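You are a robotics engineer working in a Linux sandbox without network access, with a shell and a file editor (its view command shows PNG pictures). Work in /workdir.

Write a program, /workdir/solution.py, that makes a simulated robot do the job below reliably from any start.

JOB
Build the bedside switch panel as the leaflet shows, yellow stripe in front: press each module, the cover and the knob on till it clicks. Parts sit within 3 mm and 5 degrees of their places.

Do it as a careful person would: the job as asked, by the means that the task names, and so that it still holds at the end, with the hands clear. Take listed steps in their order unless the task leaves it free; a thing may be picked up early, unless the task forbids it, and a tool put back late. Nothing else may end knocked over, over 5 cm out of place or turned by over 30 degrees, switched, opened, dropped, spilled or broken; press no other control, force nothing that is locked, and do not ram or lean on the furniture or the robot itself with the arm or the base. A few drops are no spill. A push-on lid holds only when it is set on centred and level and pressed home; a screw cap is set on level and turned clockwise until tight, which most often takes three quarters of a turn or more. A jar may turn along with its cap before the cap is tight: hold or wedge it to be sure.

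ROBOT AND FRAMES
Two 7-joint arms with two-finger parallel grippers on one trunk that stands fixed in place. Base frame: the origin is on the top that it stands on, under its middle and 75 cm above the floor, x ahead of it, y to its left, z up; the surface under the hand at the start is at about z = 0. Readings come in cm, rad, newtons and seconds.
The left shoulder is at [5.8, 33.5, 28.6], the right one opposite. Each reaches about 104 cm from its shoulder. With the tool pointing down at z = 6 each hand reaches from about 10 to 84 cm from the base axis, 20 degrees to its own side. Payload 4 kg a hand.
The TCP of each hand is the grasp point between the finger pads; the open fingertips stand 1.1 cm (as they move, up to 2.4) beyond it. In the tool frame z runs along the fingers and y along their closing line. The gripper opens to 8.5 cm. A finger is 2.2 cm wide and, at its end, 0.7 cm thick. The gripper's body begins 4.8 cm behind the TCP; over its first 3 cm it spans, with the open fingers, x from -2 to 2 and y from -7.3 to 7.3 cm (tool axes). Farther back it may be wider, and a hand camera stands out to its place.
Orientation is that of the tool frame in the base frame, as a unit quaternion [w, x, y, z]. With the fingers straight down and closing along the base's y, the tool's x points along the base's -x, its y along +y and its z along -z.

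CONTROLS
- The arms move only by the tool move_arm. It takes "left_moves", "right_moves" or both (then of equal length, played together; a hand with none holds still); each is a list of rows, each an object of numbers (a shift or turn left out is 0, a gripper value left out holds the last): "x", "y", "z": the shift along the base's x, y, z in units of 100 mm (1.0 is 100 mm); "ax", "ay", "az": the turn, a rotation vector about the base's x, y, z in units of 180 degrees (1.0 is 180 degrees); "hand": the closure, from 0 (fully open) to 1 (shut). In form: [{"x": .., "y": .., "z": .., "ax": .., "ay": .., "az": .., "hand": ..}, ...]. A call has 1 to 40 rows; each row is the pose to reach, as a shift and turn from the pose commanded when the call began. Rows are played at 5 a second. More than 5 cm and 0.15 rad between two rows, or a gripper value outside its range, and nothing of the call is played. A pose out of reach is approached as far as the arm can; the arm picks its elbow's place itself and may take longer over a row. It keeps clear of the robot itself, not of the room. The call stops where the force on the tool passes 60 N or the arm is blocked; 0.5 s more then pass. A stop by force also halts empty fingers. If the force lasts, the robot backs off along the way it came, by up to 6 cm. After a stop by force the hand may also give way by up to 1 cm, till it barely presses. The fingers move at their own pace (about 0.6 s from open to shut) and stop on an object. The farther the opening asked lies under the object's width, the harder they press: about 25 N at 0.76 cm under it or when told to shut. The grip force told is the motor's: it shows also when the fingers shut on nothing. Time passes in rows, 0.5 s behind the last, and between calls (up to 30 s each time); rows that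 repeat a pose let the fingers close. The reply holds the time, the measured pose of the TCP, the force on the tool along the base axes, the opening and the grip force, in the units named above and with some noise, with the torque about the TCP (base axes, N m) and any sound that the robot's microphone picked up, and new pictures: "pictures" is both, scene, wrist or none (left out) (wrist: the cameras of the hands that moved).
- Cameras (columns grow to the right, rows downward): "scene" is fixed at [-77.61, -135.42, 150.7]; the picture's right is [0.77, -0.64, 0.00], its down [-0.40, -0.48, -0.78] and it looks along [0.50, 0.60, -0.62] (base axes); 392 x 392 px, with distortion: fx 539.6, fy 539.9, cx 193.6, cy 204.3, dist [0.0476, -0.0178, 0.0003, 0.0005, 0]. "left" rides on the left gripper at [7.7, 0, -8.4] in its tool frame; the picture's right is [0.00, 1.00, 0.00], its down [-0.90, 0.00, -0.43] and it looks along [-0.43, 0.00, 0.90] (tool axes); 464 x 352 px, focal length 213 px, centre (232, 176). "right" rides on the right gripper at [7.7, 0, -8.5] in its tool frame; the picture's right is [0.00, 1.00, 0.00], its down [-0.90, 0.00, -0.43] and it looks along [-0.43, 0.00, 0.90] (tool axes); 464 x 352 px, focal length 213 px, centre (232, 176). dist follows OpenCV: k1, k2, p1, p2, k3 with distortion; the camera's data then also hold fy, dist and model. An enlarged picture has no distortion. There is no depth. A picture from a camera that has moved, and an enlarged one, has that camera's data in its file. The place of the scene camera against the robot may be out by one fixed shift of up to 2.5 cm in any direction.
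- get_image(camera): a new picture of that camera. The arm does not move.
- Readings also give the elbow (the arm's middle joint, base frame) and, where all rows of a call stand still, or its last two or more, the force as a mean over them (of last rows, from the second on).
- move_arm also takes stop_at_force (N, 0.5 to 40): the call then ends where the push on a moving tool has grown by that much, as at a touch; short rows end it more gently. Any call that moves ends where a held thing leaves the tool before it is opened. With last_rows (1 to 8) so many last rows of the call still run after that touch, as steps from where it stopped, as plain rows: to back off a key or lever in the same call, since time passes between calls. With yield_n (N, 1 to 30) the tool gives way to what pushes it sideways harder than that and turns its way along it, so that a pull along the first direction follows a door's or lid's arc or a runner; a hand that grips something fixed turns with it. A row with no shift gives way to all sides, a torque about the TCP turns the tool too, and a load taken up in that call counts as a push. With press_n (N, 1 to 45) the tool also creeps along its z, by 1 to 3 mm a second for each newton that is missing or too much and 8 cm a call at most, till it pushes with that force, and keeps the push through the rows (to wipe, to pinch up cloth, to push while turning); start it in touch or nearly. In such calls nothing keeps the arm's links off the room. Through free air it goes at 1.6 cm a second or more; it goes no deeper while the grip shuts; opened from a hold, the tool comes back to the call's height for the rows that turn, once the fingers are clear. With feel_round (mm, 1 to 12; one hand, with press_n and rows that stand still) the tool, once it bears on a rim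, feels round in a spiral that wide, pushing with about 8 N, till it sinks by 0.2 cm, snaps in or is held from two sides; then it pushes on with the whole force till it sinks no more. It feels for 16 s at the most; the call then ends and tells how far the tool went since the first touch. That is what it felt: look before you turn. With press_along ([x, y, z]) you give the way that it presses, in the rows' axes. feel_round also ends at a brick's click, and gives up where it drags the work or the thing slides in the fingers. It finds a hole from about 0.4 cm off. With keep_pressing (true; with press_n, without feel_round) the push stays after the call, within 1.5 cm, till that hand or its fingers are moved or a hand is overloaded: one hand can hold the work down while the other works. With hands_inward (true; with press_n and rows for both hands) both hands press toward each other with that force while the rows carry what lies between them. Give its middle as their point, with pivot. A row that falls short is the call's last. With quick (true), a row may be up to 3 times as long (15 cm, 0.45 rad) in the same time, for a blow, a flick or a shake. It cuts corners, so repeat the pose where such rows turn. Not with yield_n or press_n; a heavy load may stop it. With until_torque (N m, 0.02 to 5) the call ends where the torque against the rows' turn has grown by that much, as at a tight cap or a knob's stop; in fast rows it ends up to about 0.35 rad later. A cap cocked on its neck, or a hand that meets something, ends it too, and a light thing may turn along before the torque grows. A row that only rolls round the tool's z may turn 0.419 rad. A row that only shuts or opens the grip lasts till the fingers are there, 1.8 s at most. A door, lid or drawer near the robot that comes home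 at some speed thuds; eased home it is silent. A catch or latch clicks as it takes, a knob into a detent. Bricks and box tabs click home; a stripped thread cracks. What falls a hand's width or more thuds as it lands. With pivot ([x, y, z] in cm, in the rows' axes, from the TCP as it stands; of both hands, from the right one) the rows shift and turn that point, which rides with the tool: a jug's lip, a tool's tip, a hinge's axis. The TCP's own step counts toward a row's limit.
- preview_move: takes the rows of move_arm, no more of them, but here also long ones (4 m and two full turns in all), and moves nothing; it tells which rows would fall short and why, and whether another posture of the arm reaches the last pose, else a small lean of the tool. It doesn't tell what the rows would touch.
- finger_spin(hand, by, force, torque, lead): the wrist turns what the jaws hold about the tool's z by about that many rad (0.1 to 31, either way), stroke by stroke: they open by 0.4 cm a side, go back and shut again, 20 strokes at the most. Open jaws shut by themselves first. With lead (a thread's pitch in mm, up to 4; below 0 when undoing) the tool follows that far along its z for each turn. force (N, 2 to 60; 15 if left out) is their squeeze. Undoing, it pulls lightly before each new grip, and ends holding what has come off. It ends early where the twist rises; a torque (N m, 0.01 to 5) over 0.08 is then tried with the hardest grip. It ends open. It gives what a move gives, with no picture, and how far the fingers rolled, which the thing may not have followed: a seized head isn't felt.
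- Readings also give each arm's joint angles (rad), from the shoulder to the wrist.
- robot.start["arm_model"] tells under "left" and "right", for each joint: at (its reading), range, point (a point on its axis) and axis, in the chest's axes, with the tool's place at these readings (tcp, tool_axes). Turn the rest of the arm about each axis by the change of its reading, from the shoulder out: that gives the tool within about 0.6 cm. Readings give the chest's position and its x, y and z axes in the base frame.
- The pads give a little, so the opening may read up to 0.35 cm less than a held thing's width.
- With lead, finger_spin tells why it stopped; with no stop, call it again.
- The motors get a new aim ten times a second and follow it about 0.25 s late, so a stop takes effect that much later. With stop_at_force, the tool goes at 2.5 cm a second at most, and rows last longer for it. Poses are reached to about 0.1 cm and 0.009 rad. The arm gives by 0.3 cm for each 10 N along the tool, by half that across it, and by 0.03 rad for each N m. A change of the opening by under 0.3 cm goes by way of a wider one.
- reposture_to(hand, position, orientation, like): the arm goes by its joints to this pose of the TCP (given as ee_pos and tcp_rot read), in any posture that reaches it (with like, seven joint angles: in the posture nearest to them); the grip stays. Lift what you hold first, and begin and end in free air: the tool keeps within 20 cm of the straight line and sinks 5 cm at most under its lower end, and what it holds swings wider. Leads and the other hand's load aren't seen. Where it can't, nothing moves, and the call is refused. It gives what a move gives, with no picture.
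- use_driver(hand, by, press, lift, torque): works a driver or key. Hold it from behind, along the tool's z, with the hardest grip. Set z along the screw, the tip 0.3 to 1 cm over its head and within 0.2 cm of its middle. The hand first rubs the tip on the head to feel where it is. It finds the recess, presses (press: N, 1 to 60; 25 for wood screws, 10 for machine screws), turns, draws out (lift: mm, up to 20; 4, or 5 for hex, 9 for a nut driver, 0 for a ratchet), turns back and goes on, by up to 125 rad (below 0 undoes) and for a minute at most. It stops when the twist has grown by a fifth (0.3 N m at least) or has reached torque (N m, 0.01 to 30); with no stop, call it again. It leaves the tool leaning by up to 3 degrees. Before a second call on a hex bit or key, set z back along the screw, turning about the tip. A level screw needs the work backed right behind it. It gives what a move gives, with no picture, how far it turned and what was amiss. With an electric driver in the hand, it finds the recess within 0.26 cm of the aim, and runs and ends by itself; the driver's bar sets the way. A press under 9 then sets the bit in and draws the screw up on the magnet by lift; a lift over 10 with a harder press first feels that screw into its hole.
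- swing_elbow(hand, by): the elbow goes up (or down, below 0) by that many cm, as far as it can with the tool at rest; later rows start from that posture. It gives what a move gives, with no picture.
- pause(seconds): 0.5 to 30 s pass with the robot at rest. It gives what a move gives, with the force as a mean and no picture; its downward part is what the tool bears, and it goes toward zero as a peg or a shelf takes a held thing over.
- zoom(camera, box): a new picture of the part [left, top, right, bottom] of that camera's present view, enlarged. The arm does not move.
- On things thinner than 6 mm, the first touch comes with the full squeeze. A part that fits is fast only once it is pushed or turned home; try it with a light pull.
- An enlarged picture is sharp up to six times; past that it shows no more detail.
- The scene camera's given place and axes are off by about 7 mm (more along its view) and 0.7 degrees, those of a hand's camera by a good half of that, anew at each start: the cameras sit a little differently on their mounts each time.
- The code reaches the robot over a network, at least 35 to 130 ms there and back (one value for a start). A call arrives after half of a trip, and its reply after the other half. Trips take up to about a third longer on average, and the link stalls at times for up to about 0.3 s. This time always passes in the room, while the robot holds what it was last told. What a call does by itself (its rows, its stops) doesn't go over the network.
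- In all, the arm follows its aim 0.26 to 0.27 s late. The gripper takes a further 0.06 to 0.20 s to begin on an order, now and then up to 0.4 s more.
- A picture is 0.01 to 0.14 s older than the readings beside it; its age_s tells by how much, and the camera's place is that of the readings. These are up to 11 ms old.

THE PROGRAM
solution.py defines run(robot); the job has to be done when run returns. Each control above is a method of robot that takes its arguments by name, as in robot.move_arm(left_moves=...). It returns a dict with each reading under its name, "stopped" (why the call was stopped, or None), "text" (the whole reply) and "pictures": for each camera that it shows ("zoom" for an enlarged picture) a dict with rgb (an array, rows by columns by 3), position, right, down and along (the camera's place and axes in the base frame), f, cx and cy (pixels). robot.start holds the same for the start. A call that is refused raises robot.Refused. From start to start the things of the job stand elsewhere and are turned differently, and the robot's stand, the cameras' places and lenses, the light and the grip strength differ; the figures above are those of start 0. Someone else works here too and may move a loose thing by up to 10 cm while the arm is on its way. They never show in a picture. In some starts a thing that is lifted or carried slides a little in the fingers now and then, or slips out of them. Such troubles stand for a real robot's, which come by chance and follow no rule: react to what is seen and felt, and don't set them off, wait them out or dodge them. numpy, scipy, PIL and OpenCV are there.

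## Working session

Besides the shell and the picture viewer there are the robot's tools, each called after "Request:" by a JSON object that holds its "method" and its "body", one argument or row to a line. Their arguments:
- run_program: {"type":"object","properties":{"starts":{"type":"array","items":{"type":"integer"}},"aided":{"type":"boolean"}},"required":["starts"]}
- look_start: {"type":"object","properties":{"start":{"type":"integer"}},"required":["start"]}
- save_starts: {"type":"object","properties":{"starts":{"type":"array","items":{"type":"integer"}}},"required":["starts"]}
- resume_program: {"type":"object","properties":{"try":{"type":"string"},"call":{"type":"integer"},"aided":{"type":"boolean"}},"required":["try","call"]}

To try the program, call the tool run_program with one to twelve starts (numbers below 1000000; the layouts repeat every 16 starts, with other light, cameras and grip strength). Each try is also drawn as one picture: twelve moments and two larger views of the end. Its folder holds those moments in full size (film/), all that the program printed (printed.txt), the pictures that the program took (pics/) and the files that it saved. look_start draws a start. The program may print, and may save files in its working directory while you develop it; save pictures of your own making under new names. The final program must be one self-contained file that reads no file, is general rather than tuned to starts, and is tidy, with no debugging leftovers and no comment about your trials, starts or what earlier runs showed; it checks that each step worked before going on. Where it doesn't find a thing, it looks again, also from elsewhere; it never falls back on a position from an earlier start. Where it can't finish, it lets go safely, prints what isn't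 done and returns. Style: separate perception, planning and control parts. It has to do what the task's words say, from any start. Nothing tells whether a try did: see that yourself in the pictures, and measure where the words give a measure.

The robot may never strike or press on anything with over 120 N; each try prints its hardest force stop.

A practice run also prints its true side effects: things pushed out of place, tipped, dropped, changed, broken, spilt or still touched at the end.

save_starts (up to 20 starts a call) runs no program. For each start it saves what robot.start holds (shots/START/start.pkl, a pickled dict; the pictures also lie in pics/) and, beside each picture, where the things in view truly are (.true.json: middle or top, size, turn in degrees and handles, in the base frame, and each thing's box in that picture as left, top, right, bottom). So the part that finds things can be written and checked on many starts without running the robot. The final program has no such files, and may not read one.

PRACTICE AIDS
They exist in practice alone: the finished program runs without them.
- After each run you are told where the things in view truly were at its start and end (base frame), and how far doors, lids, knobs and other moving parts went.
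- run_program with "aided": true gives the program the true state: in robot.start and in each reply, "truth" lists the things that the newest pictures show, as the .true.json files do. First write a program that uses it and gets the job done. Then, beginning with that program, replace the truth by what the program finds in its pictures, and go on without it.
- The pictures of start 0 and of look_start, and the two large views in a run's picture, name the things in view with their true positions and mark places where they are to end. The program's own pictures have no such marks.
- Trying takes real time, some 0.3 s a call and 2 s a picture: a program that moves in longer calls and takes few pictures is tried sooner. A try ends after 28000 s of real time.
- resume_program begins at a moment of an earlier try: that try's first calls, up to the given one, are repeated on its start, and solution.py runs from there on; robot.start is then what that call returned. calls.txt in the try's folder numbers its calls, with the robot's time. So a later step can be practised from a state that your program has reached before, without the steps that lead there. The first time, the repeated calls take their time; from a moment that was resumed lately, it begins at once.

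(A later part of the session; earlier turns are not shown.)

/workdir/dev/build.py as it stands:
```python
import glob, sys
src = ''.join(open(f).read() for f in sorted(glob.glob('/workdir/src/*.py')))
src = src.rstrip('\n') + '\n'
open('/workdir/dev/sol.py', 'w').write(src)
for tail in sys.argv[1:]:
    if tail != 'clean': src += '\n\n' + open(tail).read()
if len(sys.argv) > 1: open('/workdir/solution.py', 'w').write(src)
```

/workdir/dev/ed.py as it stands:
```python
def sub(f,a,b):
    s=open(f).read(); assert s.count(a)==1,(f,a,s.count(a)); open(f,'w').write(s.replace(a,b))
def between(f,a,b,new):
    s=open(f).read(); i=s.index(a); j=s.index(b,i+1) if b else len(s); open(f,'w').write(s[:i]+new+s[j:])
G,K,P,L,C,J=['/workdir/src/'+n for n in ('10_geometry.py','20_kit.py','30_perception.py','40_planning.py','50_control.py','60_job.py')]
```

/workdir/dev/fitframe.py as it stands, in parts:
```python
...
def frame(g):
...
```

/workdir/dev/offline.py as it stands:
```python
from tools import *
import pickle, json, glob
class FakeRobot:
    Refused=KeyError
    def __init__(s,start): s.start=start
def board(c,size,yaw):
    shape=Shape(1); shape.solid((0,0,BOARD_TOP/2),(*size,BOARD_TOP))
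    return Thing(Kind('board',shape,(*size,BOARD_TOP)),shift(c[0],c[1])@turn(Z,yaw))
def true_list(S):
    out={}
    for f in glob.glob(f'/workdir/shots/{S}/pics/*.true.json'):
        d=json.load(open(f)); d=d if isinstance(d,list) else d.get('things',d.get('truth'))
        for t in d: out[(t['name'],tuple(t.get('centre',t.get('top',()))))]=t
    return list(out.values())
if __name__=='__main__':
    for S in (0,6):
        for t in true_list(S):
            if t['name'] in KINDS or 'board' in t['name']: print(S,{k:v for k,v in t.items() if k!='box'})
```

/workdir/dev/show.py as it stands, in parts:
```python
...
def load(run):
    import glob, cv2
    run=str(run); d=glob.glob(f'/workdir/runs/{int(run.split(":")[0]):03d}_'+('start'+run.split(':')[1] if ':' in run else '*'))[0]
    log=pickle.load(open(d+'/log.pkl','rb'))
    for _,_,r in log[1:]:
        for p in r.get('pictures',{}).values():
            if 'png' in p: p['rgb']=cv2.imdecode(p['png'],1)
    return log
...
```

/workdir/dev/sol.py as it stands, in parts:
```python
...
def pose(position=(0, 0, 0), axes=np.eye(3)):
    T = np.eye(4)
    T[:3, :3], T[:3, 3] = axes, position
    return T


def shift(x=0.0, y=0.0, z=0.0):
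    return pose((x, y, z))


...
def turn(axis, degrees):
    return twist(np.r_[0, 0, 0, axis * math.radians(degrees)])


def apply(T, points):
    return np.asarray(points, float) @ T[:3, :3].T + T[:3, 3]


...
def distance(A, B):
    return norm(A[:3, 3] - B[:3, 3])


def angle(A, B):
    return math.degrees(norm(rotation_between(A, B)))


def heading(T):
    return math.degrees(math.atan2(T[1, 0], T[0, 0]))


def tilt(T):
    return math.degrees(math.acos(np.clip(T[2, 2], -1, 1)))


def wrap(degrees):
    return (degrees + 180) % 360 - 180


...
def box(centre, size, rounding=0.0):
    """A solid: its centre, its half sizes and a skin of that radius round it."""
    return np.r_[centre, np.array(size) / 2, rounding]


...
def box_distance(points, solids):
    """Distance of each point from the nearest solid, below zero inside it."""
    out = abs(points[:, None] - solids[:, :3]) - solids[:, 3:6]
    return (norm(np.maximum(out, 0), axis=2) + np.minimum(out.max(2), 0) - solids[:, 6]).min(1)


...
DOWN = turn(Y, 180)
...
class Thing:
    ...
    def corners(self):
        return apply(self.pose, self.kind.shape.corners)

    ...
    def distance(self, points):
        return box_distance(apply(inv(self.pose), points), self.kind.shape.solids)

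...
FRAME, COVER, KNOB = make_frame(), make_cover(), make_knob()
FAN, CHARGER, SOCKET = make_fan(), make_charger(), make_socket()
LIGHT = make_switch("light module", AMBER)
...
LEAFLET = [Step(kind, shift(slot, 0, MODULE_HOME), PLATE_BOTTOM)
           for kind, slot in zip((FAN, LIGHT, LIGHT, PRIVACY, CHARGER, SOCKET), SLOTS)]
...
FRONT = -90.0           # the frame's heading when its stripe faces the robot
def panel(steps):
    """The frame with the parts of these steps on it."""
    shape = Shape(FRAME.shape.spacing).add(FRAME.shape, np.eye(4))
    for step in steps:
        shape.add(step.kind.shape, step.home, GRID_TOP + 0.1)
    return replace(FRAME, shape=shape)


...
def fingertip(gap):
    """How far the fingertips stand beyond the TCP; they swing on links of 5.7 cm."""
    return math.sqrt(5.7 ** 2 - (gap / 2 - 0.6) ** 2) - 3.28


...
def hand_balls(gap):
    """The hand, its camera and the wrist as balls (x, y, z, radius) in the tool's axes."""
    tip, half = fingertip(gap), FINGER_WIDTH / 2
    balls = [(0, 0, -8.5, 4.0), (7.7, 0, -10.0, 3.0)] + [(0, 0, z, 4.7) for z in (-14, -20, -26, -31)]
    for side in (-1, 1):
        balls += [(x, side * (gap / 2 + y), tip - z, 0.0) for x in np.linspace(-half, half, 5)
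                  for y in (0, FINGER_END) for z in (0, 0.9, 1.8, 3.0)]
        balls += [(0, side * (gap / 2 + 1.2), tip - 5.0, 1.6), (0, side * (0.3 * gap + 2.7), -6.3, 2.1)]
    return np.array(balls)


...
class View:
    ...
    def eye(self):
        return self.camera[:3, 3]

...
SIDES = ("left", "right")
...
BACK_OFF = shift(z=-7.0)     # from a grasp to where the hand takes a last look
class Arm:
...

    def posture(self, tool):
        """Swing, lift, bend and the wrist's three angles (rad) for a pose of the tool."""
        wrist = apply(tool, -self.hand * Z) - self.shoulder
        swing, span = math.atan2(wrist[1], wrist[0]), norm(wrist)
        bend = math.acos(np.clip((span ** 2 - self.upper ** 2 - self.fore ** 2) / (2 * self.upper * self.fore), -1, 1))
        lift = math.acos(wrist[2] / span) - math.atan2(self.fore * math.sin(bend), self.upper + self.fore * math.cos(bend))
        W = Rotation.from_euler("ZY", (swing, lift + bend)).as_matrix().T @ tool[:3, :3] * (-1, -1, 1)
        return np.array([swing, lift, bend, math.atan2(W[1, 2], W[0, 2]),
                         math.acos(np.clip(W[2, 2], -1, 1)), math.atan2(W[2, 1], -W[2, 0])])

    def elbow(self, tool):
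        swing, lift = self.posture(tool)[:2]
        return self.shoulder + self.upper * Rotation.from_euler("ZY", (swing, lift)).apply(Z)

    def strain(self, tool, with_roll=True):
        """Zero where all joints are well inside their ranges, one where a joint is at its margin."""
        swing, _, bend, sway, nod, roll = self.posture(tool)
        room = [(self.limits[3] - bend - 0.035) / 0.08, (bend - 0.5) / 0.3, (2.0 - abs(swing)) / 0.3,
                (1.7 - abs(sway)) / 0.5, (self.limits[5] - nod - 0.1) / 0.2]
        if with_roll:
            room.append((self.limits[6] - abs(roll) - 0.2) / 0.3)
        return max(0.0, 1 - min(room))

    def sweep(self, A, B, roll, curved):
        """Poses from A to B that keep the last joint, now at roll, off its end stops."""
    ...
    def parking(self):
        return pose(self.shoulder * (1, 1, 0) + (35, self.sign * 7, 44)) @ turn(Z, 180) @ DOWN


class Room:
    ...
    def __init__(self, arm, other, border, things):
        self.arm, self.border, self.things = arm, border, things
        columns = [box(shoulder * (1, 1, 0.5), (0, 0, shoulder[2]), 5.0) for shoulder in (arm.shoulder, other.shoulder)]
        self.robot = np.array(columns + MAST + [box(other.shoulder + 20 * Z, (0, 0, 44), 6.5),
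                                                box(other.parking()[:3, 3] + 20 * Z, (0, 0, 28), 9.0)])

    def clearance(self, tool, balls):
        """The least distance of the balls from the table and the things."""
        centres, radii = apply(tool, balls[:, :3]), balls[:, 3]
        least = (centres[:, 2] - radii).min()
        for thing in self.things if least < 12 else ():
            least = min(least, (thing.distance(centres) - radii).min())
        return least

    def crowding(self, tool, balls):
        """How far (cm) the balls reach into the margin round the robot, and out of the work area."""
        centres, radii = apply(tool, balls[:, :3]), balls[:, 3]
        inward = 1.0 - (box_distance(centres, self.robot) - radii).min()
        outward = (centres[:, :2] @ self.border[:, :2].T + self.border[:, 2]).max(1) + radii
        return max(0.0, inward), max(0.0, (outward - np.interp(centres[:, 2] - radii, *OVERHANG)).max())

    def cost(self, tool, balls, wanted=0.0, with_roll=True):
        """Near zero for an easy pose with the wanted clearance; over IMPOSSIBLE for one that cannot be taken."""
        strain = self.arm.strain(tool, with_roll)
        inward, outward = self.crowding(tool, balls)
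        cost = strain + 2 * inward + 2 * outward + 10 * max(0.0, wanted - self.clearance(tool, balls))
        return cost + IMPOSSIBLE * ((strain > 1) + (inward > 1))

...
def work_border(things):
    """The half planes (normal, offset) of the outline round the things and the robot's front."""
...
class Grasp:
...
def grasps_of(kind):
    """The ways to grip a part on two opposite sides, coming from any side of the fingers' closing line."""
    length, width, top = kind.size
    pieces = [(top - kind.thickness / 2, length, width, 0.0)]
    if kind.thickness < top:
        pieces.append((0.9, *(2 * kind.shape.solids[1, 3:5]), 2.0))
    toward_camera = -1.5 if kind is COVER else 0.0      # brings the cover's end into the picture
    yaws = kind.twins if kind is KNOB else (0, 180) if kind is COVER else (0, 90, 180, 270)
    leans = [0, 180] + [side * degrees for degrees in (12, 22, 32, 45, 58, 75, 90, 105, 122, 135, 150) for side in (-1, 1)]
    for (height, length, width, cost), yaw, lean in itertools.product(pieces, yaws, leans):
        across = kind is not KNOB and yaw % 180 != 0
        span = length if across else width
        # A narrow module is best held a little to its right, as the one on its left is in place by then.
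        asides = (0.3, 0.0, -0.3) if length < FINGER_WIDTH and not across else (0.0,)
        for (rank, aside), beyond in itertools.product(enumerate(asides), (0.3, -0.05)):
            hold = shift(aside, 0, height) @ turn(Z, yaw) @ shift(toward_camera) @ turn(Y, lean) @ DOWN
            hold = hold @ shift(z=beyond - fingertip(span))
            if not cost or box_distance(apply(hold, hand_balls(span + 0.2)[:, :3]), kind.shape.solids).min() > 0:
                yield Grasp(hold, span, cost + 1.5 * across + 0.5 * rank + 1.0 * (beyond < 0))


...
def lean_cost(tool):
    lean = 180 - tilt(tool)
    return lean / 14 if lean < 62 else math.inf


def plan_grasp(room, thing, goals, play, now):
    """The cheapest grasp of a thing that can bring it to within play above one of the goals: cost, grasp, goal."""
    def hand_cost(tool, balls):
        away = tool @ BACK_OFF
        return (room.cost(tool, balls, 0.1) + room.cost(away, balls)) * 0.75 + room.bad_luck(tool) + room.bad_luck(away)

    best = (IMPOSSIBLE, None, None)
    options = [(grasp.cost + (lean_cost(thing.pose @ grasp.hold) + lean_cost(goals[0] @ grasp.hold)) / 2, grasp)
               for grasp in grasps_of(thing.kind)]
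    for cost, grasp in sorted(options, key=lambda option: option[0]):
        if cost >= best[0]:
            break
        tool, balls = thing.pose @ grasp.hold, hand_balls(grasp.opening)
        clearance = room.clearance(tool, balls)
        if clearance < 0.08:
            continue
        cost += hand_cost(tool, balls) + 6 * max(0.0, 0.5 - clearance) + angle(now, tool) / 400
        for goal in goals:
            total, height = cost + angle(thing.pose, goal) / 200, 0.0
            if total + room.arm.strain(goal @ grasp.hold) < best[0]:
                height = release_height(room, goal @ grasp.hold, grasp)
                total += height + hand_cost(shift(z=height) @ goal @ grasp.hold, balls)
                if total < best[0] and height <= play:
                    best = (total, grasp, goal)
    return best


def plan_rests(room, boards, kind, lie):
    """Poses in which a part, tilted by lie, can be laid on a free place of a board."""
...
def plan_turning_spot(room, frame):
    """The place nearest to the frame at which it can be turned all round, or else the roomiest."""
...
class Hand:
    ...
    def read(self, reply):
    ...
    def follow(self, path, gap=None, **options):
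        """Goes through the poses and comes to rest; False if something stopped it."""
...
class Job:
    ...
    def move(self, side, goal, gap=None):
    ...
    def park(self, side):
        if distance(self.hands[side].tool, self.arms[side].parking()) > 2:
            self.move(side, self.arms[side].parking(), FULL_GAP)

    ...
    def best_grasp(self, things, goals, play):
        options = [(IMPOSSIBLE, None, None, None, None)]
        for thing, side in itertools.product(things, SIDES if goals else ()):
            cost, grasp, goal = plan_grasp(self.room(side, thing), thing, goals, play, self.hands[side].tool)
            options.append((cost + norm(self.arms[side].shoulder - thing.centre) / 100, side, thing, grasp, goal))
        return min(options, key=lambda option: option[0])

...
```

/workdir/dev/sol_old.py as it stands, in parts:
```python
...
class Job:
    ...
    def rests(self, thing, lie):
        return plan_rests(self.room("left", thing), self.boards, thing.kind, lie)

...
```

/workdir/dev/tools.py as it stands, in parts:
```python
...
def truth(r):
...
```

```bash
cd /workdir/dev && export OMP_NUM_THREADS=1 && python3 - <<'E'
from ed import *
sub(K,"""    balls = [(0, 0, -8.5, 4.0), (7.7, 0, -10.0, 3.0)] + [(0, 0, z, 4.7) for z in (-14, -20, -26, -31)]
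""","""    balls = [(0, 0, -8.5, 4.0)] + [(0, 0, z, 4.7) for z in (-14, -20, -26, -31)]
""")
sub(K,"""        balls += [(0, side * (gap / 2 + 1.2), tip - 5.0, 1.6), (0, side * (0.3 * gap + 2.7), -6.3, 2.1)]
""","""        balls += [(0, side * (gap / 2 + 1.2), tip - 5.0, 1.6), (0, side * max(4.35, 0.2 * gap + 3.3), -6.3, 2.1),
                  (7.7, side * 2.1, -9.7, 2.5)]
""")
sub(L,"(0, 0, shoulder[2]), 5.0) for","(0, 0, shoulder[2]), 6.3) for")
sub(L,"box(other.shoulder + 20 * Z, (0, 0, 44), 6.5)","box(other.shoulder + 20 * Z, (0, 0, 44), 6.6)")
sub(L,"""itertools.product(enumerate(asides), (0.3, -0.05)):""","""itertools.product(enumerate(asides), (1.4, 0.85, 0.5, 0.3, -0.05)):""")
sub(L,"""            if not cost or box_distance(apply(hold, hand_balls(span + 0.2)[:, :3]), kind.shape.solids).min() > 0:
                yield Grasp(hold, span, cost + 1.5 * across + 0.5 * rank + 1.0 * (beyond < 0))
""","""            if not cost or box_distance(apply(hold, hand_balls(span + 0.2)[:, :3]), kind.shape.solids).min() > 0:
                yield Grasp(hold, span, cost + 1.5 * across + 0.5 * rank + 1.5 * (1.4 - beyond))
""")
sub(L,"6 * max(0.0, 0.5 - clearance)","8 * max(0.0, 0.35 - clearance)")
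E
python3 build.py && cat >> offline.py <<'E'
def make_job(S):
    st=pickle.load(open(f'/workdir/shots/{S}/start.pkl','rb')); job=Job(FakeRobot(st))
    T=truth(true_list(S)); fr=[t for t in T if t.kind is FRAME][0]; loose=[t for t in T if t.kind is not FRAME]
    cov=[t for t in loose if t.kind is COVER][0]; kn=[t for t in loose if t.kind is KNOB][0]
    if not any(t.kind is SOCKET for t in loose): loose.append(Thing(SOCKET,shift(0,10)@kn.pose))
    x0=17 if kn.pose[0,3]<20 else 22; ym=5*round((kn.pose[1,3]+32)/5)
    c=apply(cov.pose,(0,-4.5,0))
    job.boards=[board((x0+4.5,25.5+ym),(20.3,17.3),-90),board(c,(23.3,17.3),heading(cov.pose))]
    job.frame,job.loose=fr,loose; job.border=work_border(job.boards+[fr])
    if not(abs(wrap(heading(fr.pose)-FRONT))<8 and fr.pose[0,3]>18):
        fr.pose=pose(plan_turning_spot(job.room('left',fr),fr))@turn(Z,FRONT)
    for s in SIDES: job.hands[s].tool=job.arms[s].parking()
    return job
def desc(cost,side,thing,grasp,goal):
    if not side: return 'NONE'
    a,b=thing.pose@grasp.hold,goal@grasp.hold
    tip=apply(grasp.hold,(0,0,fingertip(grasp.width)))
    return f"c{cost:.1f} {side[0]} w{grasp.width:.1f} tip{tip[2]:.2f} lean {180-tilt(a):.0f}{'^' if a[2,0]>0.05 else 'v' if a[2,0]<-.05 else ''}/{180-tilt(b):.0f}{'^' if b[2,0]>0.05 else 'v' if b[2,0]<-.05 else ''}"
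E
python3 - <<'E'
import re
s=open('/workdir/dev/offline.py').read()
s=re.sub(r"if __name__=='__main__':.*?(?=def make_job)","",s,flags=re.S); open('/workdir/dev/offline.py','w').write(s)
E
cat > t2.py <<'E'
from offline import *
job=make_job(0)
job.loose=[t for t in job.loose if t.kind not in (FAN,LIGHT)]; job.done=LEAFLET[:2]; job.frame.kind=panel(job.done)
th=Thing(LIGHT,pose((22.69,22.14,1.66))@turn(Z,-90)@turn(Y,84)); th.pose[2,3]+=0.8-th.corners[:,2].min(); print(th.pose); job.loose.append(th)
t=time.time(); rests=plan_rests(job.room('left',th),job.boards,LIGHT,np.eye(4)); print([r[:3,3] for r in rests[::8]])
print(desc(*job.best_grasp([th],rests,0.3)),time.time()-t)
for side in SIDES:
  room=job.room(side,th)
  for g in grasps_of(LIGHT):
    tool=th.pose@g.hold
    if lean_cost(tool)+lean_cost(g.hold)<99 and g.cost<2.5 and room.clearance(tool,hand_balls(g.opening))>0.08:
        b=hand_balls(g.opening)
        print(side[0],desc(g.cost,side,th,g,rests[0]),'clear %.2f'%room.clearance(tool,b),'cost %.1f %.1f'%(room.cost(tool,b,.1),room.cost(tool@BACK_OFF,b)),'strain %.1f'%room.arm.strain(tool),np.array(room.crowding(tool@BACK_OFF,b)),'goals',np.array(sorted(room.cost(r@g.hold,b,.1)+room.cost(r@g.hold@BACK_OFF,b) for r in rests)[:2]))
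E
python3 t2.py | head -50
```

```text
[[ 0.    1.    0.   22.69]
 [-0.1   0.   -0.99 22.14]
 [-0.99  0.    0.1   1.74]
 [ 0.    0.    0.    1.  ]]
[array([20.85, 19.65,  0.8 ]), array([20.85, 25.65,  0.8 ]), array([20.85, 32.65,  0.8 ])]
NONE 6.549532413482666
l c2.2 l w4.5 tip2.79 lean 52^/32v clear 0.20 cost 21.6 21.4 strain 1.6 [0. 0.] goals [0. 0.]
l c1.8 l w4.5 tip2.33 lean 52^/32v clear 0.16 cost 21.6 21.4 strain 1.6 [0. 0.] goals [0. 0.]
l c2.1 l w4.5 tip2.50 lean 52^/32v clear 0.28 cost 21.6 21.4 strain 1.6 [0. 0.] goals [0. 0.]
l c1.8 l w4.5 tip2.03 lean 52^/32v clear 0.24 cost 21.6 21.4 strain 1.6 [0. 0.] goals [0. 0.]
l c2.3 l w4.5 tip2.33 lean 52^/32v clear 0.46 cost 21.6 21.4 strain 1.6 [0. 0.] goals [0. 0.]
l c1.6 l w4.5 tip2.54 lean 39^/45v clear 0.14 cost 21.5 21.3 strain 1.5 [0. 0.] goals [0.   0.11]
l c2.2 l w4.5 tip2.79 lean 39^/45v clear 0.41 cost 21.5 21.3 strain 1.5 [0. 0.] goals [0.   0.03]
l c1.8 l w4.5 tip2.40 lean 39^/45v clear 0.28 cost 21.5 21.3 strain 1.5 [0. 0.] goals [0.   0.05]
l c2.1 l w4.5 tip2.54 lean 39^/45v clear 0.44 cost 21.5 21.3 strain 1.5 [0. 0.] goals [0.   0.01]
l c1.8 l w4.5 tip2.15 lean 39^/45v clear 0.31 cost 21.5 21.3 strain 1.5 [0. 0.] goals [0.   0.03]
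l c2.3 l w4.5 tip2.40 lean 39^/45v clear 0.58 cost 21.5 21.3 strain 1.5 [0. 0.] goals [0. 0.]
l c1.3 l w4.5 tip2.49 lean 26^/58v clear 0.16 cost 21.4 21.0 strain 1.4 [0. 0.] goals [ 3.5  27.43]
l c1.6 l w4.5 tip2.59 lean 26^/58v clear 0.34 cost 21.3 21.0 strain 1.3 [0. 0.] goals [ 2.44 27.46]
l c2.2 l w4.5 tip2.78 lean 26^/58v clear 0.65 cost 21.3 1.0 strain 1.3 [0. 0.] goals [ 0.59 26.8 ]
l c1.3 l w4.5 tip2.30 lean 26^/58v clear 0.14 cost 21.4 21.0 strain 1.4 [0. 0.] goals [ 5.36 27.43]
l c1.8 l w4.5 tip2.49 lean 26^/58v clear 0.45 cost 21.3 21.0 strain 1.3 [0. 0.] goals [ 3.5  27.48]
l c2.1 l w4.5 tip2.59 lean 26^/58v clear 0.63 cost 21.3 1.0 strain 1.3 [0. 0.] goals [ 2.44 27.51]
l c1.8 l w4.5 tip2.30 lean 26^/58v clear 0.44 cost 21.3 21.0 strain 1.3 [0. 0.] goals [ 5.36 27.49]
l c2.3 l w4.5 tip2.49 lean 26^/58v clear 0.75 cost 21.3 1.0 strain 1.3 [0. 0.] goals [ 3.5  27.54]
l c1.3 l w4.5 tip2.49 lean 26v/58^ clear 0.16 cost 0.0 0.0 strain 0.0 [0. 0.] goals [43.15 43.4 ]
l c1.6 l w4.5 tip2.59 lean 26v/58^ clear 0.34 cost 0.0 0.0 strain 0.0 [0. 0.] goals [43.14 43.39]
l c2.2 l w4.5 tip2.78 lean 26v/58^ clear 0.65 cost 0.0 0.0 strain 0.0 [0. 0.] goals [43.12 43.36]
l c1.3 l w4.5 tip2.30 lean 26v/58^ clear 0.14 cost 0.0 0.0 strain 0.0 [0. 0.] goals [43.15 43.41]
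l c1.8 l w4.5 tip2.49 lean 26v/58^ clear 0.45 cost 0.0 0.0 strain 0.0 [0. 0.] goals [43.14 43.39]
l c2.1 l w4.5 tip2.59 lean 26v/58^ clear 0.63 cost 0.0 0.0 strain 0.0 [0. 0.] goals [43.13 43.37]
l c1.8 l w4.5 tip2.30 lean 26v/58^ clear 0.44 cost 0.0 0.0 strain 0.0 [0. 0.] goals [43.14 43.4 ]
l c2.3 l w4.5 tip2.49 lean 26v/58^ clear 0.75 cost 0.0 0.0 strain 0.0 [0. 0.] goals [43.13 43.37]
r c2.2 r w4.5 tip2.79 lean 52^/32v clear 0.20 cost 22.8 22.6 strain 2.8 [0. 0.] goals [0. 0.]
r c1.8 r w4.5 tip2.33 lean 52^/32v clear 0.16 cost 22.8 22.6 strain 2.8 [0. 0.] goals [0. 0.]
r c2.1 r w4.5 tip2.50 lean 52^/32v clear 0.28 cost 22.8 22.6 strain 2.8 [0. 0.] goals [0. 0.]
r c1.8 r w4.5 tip2.03 lean 52^/32v clear 0.24 cost 22.8 22.6 strain 2.8 [0. 0.] goals [0. 0.]
r c2.3 r w4.5 tip2.33 lean 52^/32v clear 0.46 cost 22.8 22.6 strain 2.8 [0. 0.] goals [0. 0.]
r c1.6 r w4.5 tip2.54 lean 39^/45v clear 0.14 cost 22.6 22.3 strain 2.6 [0. 0.] goals [0.45 2.22]
r c2.2 r w4.5 tip2.79 lean 39^/45v clear 0.41 cost 22.6 22.3 strain 2.6 [0. 0.] goals [0.48 2.57]
r c1.8 r w4.5 tip2.40 lean 39^/45v clear 0.28 cost 22.6 22.3 strain 2.6 [0. 0.] goals [0.47 2.45]
r c2.1 r w4.5 tip2.54 lean 39^/45v clear 0.44 cost 22.6 22.3 strain 2.6 [0. 0.] goals [0.49 2.65]
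r c1.8 r w4.5 tip2.15 lean 39^/45v clear 0.31 cost 22.6 22.3 strain 2.6 [0. 0.] goals [0.48 2.52]
r c2.3 r w4.5 tip2.40 lean 39^/45v clear 0.58 cost 22.6 22.3 strain 2.6 [0. 0.] goals [0.51 2.87]
r c1.3 r w4.5 tip2.49 lean 26^/58v clear 0.16 cost 0.6 0.0 strain 0.6 [0. 0.] goals [31.34 38.21]
r c1.6 r w4.5 tip2.59 lean 26^/58v clear 0.34 cost 0.6 0.0 strain 0.6 [0. 0.] goals [30.75 38.99]
r c2.2 r w4.5 tip2.78 lean 26^/58v clear 0.65 cost 0.5 0.0 strain 0.5 [0. 0.] goals [30.47 40.35]
r c1.3 r w4.5 tip2.30 lean 26^/58v clear 0.14 cost 0.6 0.0 strain 0.6 [0. 0.] goals [33.21 38.22]
r c1.8 r w4.5 tip2.49 lean 26^/58v clear 0.45 cost 0.5 0.0 strain 0.5 [0. 0.] goals [32.17 39.59]
r c2.1 r w4.5 tip2.59 lean 26^/58v clear 0.63 cost 0.5 0.0 strain 0.5 [0. 0.] goals [31.58 40.37]
```

```bash
cd /workdir/dev && python3 -c "
import pickle
st=pickle.load(open('/workdir/shots/0/start.pkl','rb'))
for s in ('left','right'): print(st['arm_model'][s]['range'], st['arm_model'][s]['at'])
"; python3 show.py 12:0 100 114 t q | grep -v zoom | cut -c1-220; python3 show.py 11:0 0 400 t q | grep -v zoom | awk -F'q \\[' '{print $2}' | awk -F'[],]' '{ if ($6+0<0.35 || $5>1.2 || $5<-1.2) print NR, $0}' | head -20
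```

```text
[[-3.05433, 3.05433], [-2.19911, 2.19911], [-3.05433, 3.05433], [0.03491, 2.53073], [-3.05433, 3.05433], [-2.04204, 2.04204], [-3.05433, 3.05433]] [-0.46094, 0.61348, -1.22417, 1.43798, 0.57491, 1.48475, 2.39197]
[[-3.05433, 3.05433], [-2.19911, 2.19911], [-3.05433, 3.05433], [0.03491, 2.53073], [-3.05433, 3.05433], [-2.04204, 2.04204], [-3.05433, 3.05433]] [-0.08378, 0.32533, -0.73758, 1.44566, 0.21817, 1.45351, 2.48832]
100 move_ l 18  266.4 [40.79, 40.08, 43.81] F [-0.6, 0.9, -0.3] gap 8.49 0.1 q [0.686, 0.138, 1.072, 1.354, -0.124, 1.717, 0.363] [11.52, 29.58, 70.42]  
101 move_ r 24  272.2 [23.04, 20.35, 10.36] F [-0.6, 0.7, -0.2] gap 5.52 0.0 q [1.166, 0.862, -0.218, 1.225, 0.204, 1.173, 0.175] [19.09, -3.76, 56.27]  
102 move_ r 3  273.3 [23.06, 20.32, 10.39] F [0.9, 0.6, 0.6] gap 5.52 0.1 q [1.164, 0.86, -0.218, 1.227, 0.204, 1.171, 0.175] [19.13, -4.03, 56.16]  
104 move_ r 4  274.8 [22.51, 19.73, 6.05] F [-0.2, -0.1, 0.3] gap 5.52 0.1 q [1.168, 0.895, -0.213, 1.316, 0.216, 1.037, 0.152] [19.59, -3.21, 54.84]  
105 move_ r 11 {'stop_at_force': 5} 277.6 [22.55, 19.59, 3.67] F [0.2, 1.0, -0.2] gap 5.52 0.0 q [1.169, 0.927, -0.206, 1.335, 0.222, 0.984, 0.14] [19.7, -2.23, 53.96]  
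107 move_ r 1  279.2 [22.55, 19.61, 3.69] F [0.8, -1.4, 0.5] gap 4.53 25.1 q [1.169, 0.927, -0.206, 1.335, 0.222, 0.986, 0.14] [19.54, -2.62, 53.87]  
108 move_ r 8  281.4 [21.69, 18.18, 6.38] F [0.4, -0.3, -0.5] gap 4.53 24.9 q [1.154, 0.805, -0.206, 1.503, 0.201, 0.85, 0.141] [18.82, -5.7, 57.63]  
111 move_ r 3  282.6 [21.57, 18.39, 5.6] F [-0.2, -0.1, -0.6] gap 4.53 24.9 q [1.171, 0.857, -0.202, 1.417, 0.204, 0.949, 0.154] [18.83, -3.83, 56.15]  
112 move_ r 22 {'stop_at_force': 3} 286.3 [21.67, 18.42, 3.7] F [-0.1, 0.5, 0.1] gap 4.53 24.7 q [1.176, 0.883, -0.194, 1.435, 0.215, 0.899, 0.145] [19.17, -3.36, 55.36]  stopped in row 16 (right hand): the force on the 
113 move_ r 1  287.8 [21.57, 18.48, 3.69] F [-0.4, 0.8, 0.6] gap 5.48 0.0 q [1.178, 0.883, -0.194, 1.433, 0.215, 0.901, 0.143] [19.29, -3.37, 55.3]  
114 move_ r 7  289.8 [21.71, 18.92, 10.66] F [0.0, 0.0, 0.1] gap 5.48 0.0 q [1.168, 0.791, -0.216, 1.363, 0.194, 1.063, 0.162] [18.19, -5.8, 58.24]  
58 0.595, 0.492, -0.494, 2.199, 0.391, 0.339, 0.18] [22.35, -22.58, 65.91]  
62 0.628, 0.52, -0.457, 2.208, 0.415, 0.304, 0.166] [23.07, -21.03, 65.31]  
63 0.667, 0.55, -0.407, 2.225, 0.44, 0.246, 0.145] [23.17, -19.93, 64.54] snap 
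64 0.665, 0.55, -0.407, 2.225, 0.44, 0.246, 0.147] [23.53, -20.02, 64.58]  
80 1.389, 0.658, -0.223, 1.936, 1.382, 0.808, -2.321] [11.2, -7.88, 62.24]  
81 1.407, 0.716, -0.202, 1.946, 1.454, 0.791, -2.416] [11.23, -6.04, 60.34]  
82 1.471, 0.85, -0.117, 1.979, 1.724, 0.855, -2.73] [9.58, -1.38, 56.34]  
83 1.447, 0.892, -0.105, 1.957, 1.782, 0.846, -2.765] [10.4, -0.41, 55.05]  
84 1.524, 0.766, -0.162, 2.032, 1.627, 0.911, -2.697] [7.81, -3.78, 59.25]  
96 1.154, 0.745, -0.593, 1.922, 1.513, 1.047, -2.377] [18.13, -7.42, 59.69]  
97 1.173, 0.799, -0.565, 1.936, 1.573, 1.038, -2.45] [18.49, -5.67, 58.44]  
98 1.545, 0.705, -0.01, 1.95, 1.391, 0.681, -2.407] [6.9, -5.84, 60.15]  
99 1.55, 0.796, 0.047, 1.95, 1.56, 0.658, -2.564] [7.44, -2.91, 57.99]  
100 1.525, 0.85, 0.059, 1.911, 1.602, 0.642, -2.583] [7.88, -1.27, 56.22]  
101 1.525, 0.85, 0.059, 1.911, 1.604, 0.642, -2.583] [7.88, -1.27, 56.22]  
104 1.59, 1.049, -0.33, 1.513, 1.225, 1.347, 0.553] [5.86, 3.42, 49.45]  
105 1.599, 1.086, -0.319, 1.511, 1.237, 1.33, 0.522] [5.45, 4.04, 48.27]  stopped in row 17 (right hand): the force on the tool changed by as mu
106 1.599, 1.086, -0.319, 1.511, 1.237, 1.33, 0.522] [5.45, 4.04, 48.27]  
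```

```bash
cd /workdir/dev && export OMP_NUM_THREADS=1 && python3 - <<'E'
from ed import *
between(L,"    def posture(self, tool):","    def elbow(self","""    def posture(self, tool):
        \"\"\"Swing, lift, bend and the wrist's sway, nod and roll (rad) for a pose of the tool.\"\"\"
        wrist = apply(tool, -self.hand * Z) - self.shoulder
        swing, span = math.atan2(wrist[1], wrist[0]), norm(wrist)
        bend = math.acos(np.clip((span ** 2 - self.upper ** 2 - self.fore ** 2) / (2 * self.upper * self.fore), -1, 1))
        lift = math.acos(wrist[2] / span) - math.atan2(self.fore * math.sin(bend), self.upper + self.fore * math.cos(bend))
        W = (turn(Z, math.degrees(swing)) @ turn(Y, math.degrees(lift + bend)))[:3, :3].T @ tool[:3, :3] * (-1, -1, 1)
        way = -1 if W[0, 2] < -0.4 * abs(W[1, 2]) else 1
        return np.array([swing, lift, bend, math.atan2(way * W[1, 2], way * W[0, 2]),
                         way * math.acos(np.clip(W[2, 2], -1, 1)), math.atan2(way * W[2, 1], -way * W[2, 0])])

""")
sub(L,"""        swing, _, bend, sway, nod, roll = self.posture(tool)""","""        swing, _, bend, _, nod, roll = self.posture(tool)""")
sub(L,"""                (1.7 - abs(sway)) / 0.5, (self.limits[5] - nod - 0.1) / 0.2]""","""                (self.limits[5] - abs(nod) - 0.1) / 0.2]""")
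E
cat > tail_map.py <<'E'
def run(robot):
    job = Job(robot); out = []
    for s in SIDES: job.park(s)
    for side in SIDES:
        hand, arm = job.hands[side], job.arms[side]
        job.border = np.array([(1.0, 0, -50), (0, 1.0, -40), (0, -1.0, -40)])
        home = pose((26, 0, 16)) @ turn(Z, 180 - 50 * arm.sign) @ DOWN
        for (x, y), yaw, lean in (((22, -20), -90, 45), ((22, -20), -70, 45), ((22, -20), -45, 45), ((22, -20), -20, 45), ((26, -10), -60, 58), ((26, -10), -30, 58),
                                  ((26, -10), -85, 32), ((30, 0), -55, 45), ((30, 0), -20, 32), ((30, 0), -90, 45), ((22, -20), 0, 45), ((22, -20), -70, -45)):
            job.move(side, home)
            goal = pose((x, y * arm.sign, 14)) @ turn(Z, yaw * arm.sign) @ turn(Y, -abs(lean)) @ turn(Z, 180 * (lean > 0)) @ DOWN
            path = arm.sweep(hand.tool, goal, hand.roll, False)
            if max(job.room(side).cost(T, hand_balls(5), with_roll=False) for T in path) > 10 or arm.strain(goal) > 1:
                out.append(f'{side} {x} {y} {yaw} {lean} skipped'); continue
            t = robot.pause(seconds=0.5)['time_s']
            hand.follow(path); r = robot.pause(seconds=0.5)
            out.append(f"{side} {x} {y} {yaw} {lean} err {distance(hand.tool, goal):.2f} {angle(hand.tool, goal):.1f} rows {len(path)} t {r['time_s'] - t:.1f} model {np.round(arm.posture(goal)[3:], 2)} real {r[side + '_joint angles'][2:]} elbow {norm(hand.elbow - arm.elbow(goal)):.0f}")
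            hand.follow(arm.sweep(hand.tool, home, hand.roll, False)); r = robot.pause(seconds=0.5)
            out.append(f"      back err {distance(hand.tool, home):.2f} {angle(hand.tool, home):.1f} real {r[side + '_joint angles'][2:]} elbow {norm(hand.elbow - arm.elbow(home)):.0f}")
        job.park(side)
    open('notes.txt', 'w').write('\n'.join(out))
E
python3 build.py tail_map.py
```

```text
(no output)
```

Request:
{"method": "run_program", "body": {
  "starts": [0],
  "aided": true
}}

```text
start 0: the program ran to its end; ended at 238 s after 111 calls; force stops 0; side effects: none; picture: runs/014_start0/film.png
truly, at the start (base frame, cm): switch frame middle [24.6, -0.2, 1.8], turned -91.0 degrees; fan module middle [22.0, 22.0, 3.0], turned -90.0 degrees; light module middle [31.0, 19.0, 2.6], turned -90.0 degrees; light module middle [22.0, 32.0, 2.6], turned -90.0 degrees; privacy module middle [29.3, 31.0, 2.6], turned -52.0 degrees; charger module middle [29.5, 24.6, 2.5], turned 158.0 degrees; three pin module middle [22.0, -22.0, 2.5], turned -90.0 degrees; fan knob middle [22.0, -32.0, 1.6], turned -90.0 degrees; cover plate middle [31.0, -27.0, 2.1], turned -90.0 degrees; kettle switch middle [47.8, 18.4, 19.7], turned to 0.0 degrees (shut 0.0, open 14.0); kettle lid middle [48.4, 28.6, 19.2], turned to -0.0 degrees (shut 0.0, open 80.0); kettle middle [48.2, 25.8, 10.8], turned -93.0 degrees; switch panel leaflet middle [51.2, -27.7, 13.3], turned -90.0 degrees; kettle base middle [48.3, 28.5, 1.2], turned -93.0 degrees; kettle cord middle [59.2, 15.6, 0.4]; kettle plug middle [67.9, 41.0, 7.0], turned -90.0 degrees
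truly, at the end (base frame, cm): switch frame middle [24.6, -0.2, 1.8], turned -91.0 degrees; fan module middle [22.0, 22.0, 3.0], turned -90.0 degrees; light module middle [31.0, 19.0, 2.6], turned -90.0 degrees; light module middle [22.0, 32.0, 2.6], turned -90.0 degrees; privacy module middle [29.3, 31.0, 2.6], turned -52.0 degrees; charger module middle [29.5, 24.6, 2.5], turned 158.0 degrees; three pin module middle [22.0, -22.0, 2.5], turned -90.0 degrees; fan knob middle [22.0, -32.0, 1.6], turned -90.0 degrees; cover plate middle [31.0, -27.0, 2.1], turned -90.0 degrees; kettle lid middle [48.4, 28.6, 19.2], turned to -0.0 degrees (shut 0.0, open 80.0); hair dryer middle [46.0, 72.4, 41.8], turned -89.0 degrees; kettle switch middle [47.8, 18.4, 19.7], turned to 0.0 degrees (shut 0.0, open 14.0); lid middle [53.5, -62.0, 21.0], turned -80.0 degrees; coiled cord middle [42.3, 74.1, 26.4]; switch panel leaflet middle [51.2, -27.7, 13.3], turned -90.0 degrees; kettle middle [48.2, 25.8, 10.8], turned -93.0 degrees
truly, parts that move: kettle switch turns from 0 (shut) to 14 (open) degrees: 0 at the start, 0 to 0 on the way, 0 at the end; kettle lid turns from 0 (shut) to 80 (open) degrees: -0 at the start, -0 to -0 on the way, -0 at the end; middle desk drawer slides from 0 (shut) to 350 (open) mm: 0 at the start, 0 to 0 on the way, 0 at the end
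```

```bash
cat /workdir/runs/014_start0/notes.txt
```

```text
left 22 -20 -90 45 err 0.14 0.4 rows 11 t 4.2 model [ 0.86 -0.44 -0.46] real [0.284, 2.173, 0.983, -0.565, -0.639] elbow 4
      back err 0.15 0.1 real [-0.288, 1.922, 0.145, 0.853, -0.29] elbow 4
left 22 -20 -70 45 err 0.11 0.2 rows 8 t 3.6 model [-0.17 -0.39  0.09] real [0.351, 2.224, 0.239, -0.4, -0.386] elbow 5
      back err 0.23 0.3 real [-0.351, 1.911, 0.18, 0.866, -0.337] elbow 5
left 22 -20 -45 45 err 0.26 0.2 rows 12 t 4.7 model [ 1.82  0.53 -2.46] real [0.251, 2.101, 1.888, 0.403, -2.571] elbow 4
      back err 0.13 0.2 real [-0.473, 1.916, 0.248, 0.864, -0.405] elbow 7
left 22 -20 -20 45 err 0.11 0.5 rows 11 t 4.2 model [ 1.17  0.84 -2.24] real [0.145, 1.806, 1.091, 0.759, -2.175] elbow 2
      back err 0.18 0.4 real [-0.456, 1.922, 0.237, 0.853, -0.394] elbow 6
left 26 -10 -60 58 skipped
left 26 -10 -30 58 skipped
left 26 -10 -85 32 err 0.14 0.5 rows 12 t 4.3 model [-1.43  0.27  1.88] real [-0.613, 2.194, 0.117, 0.037, 0.389] elbow 9
      back err 0.19 0.3 real [-0.436, 1.909, 0.23, 0.869, -0.38] elbow 6
left 30 0 -55 45 skipped
left 30 0 -20 32 err 0.06 0.2 rows 11 t 4.2 model [ 1.33  0.45 -2.14] real [0.14, 2.32, 1.293, 0.403, -2.105] elbow 1
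      back err 0.06 0.3 real [-0.421, 1.918, 0.209, 0.864, -0.363] elbow 6
left 30 0 -90 45 err 0.10 0.4 rows 15 t 5.0 model [-1.74  0.71  2.79] real [-1.103, 2.416, -0.04, -0.133, 1.148] elbow 23
      back err 0.12 0.3 real [-0.403, 1.916, 0.199, 0.86, -0.346] elbow 6
left 22 -20 0 45 err 0.09 0.4 rows 13 t 4.6 model [ 0.89  1.13 -2.22] real [0.188, 1.517, 0.763, 1.054, -2.122] elbow 3
      back err 0.11 0.4 real [-0.387, 1.925, 0.201, 0.85, -0.36] elbow 5
left 22 -20 -70 -45 skipped
right 22 -20 -90 45 err 0.25 0.2 rows 11 t 5.0 model [-0.86 -0.44  0.46] real [0.689, 2.178, 1.103, -0.77, -0.841] elbow 12
      back err 0.09 0.5 real [-0.616, 1.915, 0.325, 0.88, -0.482] elbow 9
right 22 -20 -70 45 err 0.15 0.5 rows 8 t 4.0 model [ 0.17 -0.39 -0.09] real [0.574, 2.22, 0.503, -0.429, -0.681] elbow 9
      back err 0.05 0.4 real [-0.616, 1.918, 0.325, 0.878, -0.482] elbow 8
right 22 -20 -45 45 err 0.06 0.4 rows 12 t 4.5 model [-1.82  0.53  2.46] real [-0.091, 2.079, 1.819, 0.588, -2.442] elbow 2
      back err 0.12 0.3 real [-0.63, 1.911, 0.333, 0.892, -0.482] elbow 9
right 22 -20 -20 45 err 0.17 0.1 rows 11 t 4.2 model [-1.17  0.84  2.24] real [-0.031, 1.799, 1.192, 0.85, -2.246] elbow 1
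      back err 0.22 0.3 real [-0.607, 1.922, 0.326, 0.88, -0.478] elbow 8
right 26 -10 -60 58 skipped
right 26 -10 -30 58 skipped
right 26 -10 -85 32 err 0.21 0.4 rows 12 t 4.4 model [ 1.43  0.27 -1.88] real [-0.637, 2.185, 0.339, 0.058, 0.166] elbow 10
      back err 0.13 0.4 real [-0.597, 1.916, 0.326, 0.878, -0.478] elbow 8
right 30 0 -55 45 skipped
right 30 0 -20 32 err 0.04 0.2 rows 11 t 4.3 model [-1.33  0.45  2.14] real [-0.054, 2.313, 1.326, 0.469, -2.136] elbow 1
      back err 0.07 0.3 real [-0.565, 1.913, 0.297, 0.881, -0.447] elbow 8
right 30 0 -90 45 err 0.10 0.3 rows 15 t 5.0 model [ 1.74  0.71 -2.79] real [-1.082, 2.398, 0.209, -0.101, 0.888] elbow 22
      back err 0.09 0.3 real [-0.536, 1.918, 0.284, 0.869, -0.435] elbow 7
right 22 -20 0 45 err 0.07 0.5 rows 13 t 4.6 model [-0.89  1.13  2.22] real [0.07, 1.529, 0.845, 1.082, -2.183] elbow 1
      back err 0.24 0.3 real [-0.525, 1.911, 0.283, 0.874, -0.433] elbow 7
right 22 -20 -70 -45 skipped
```

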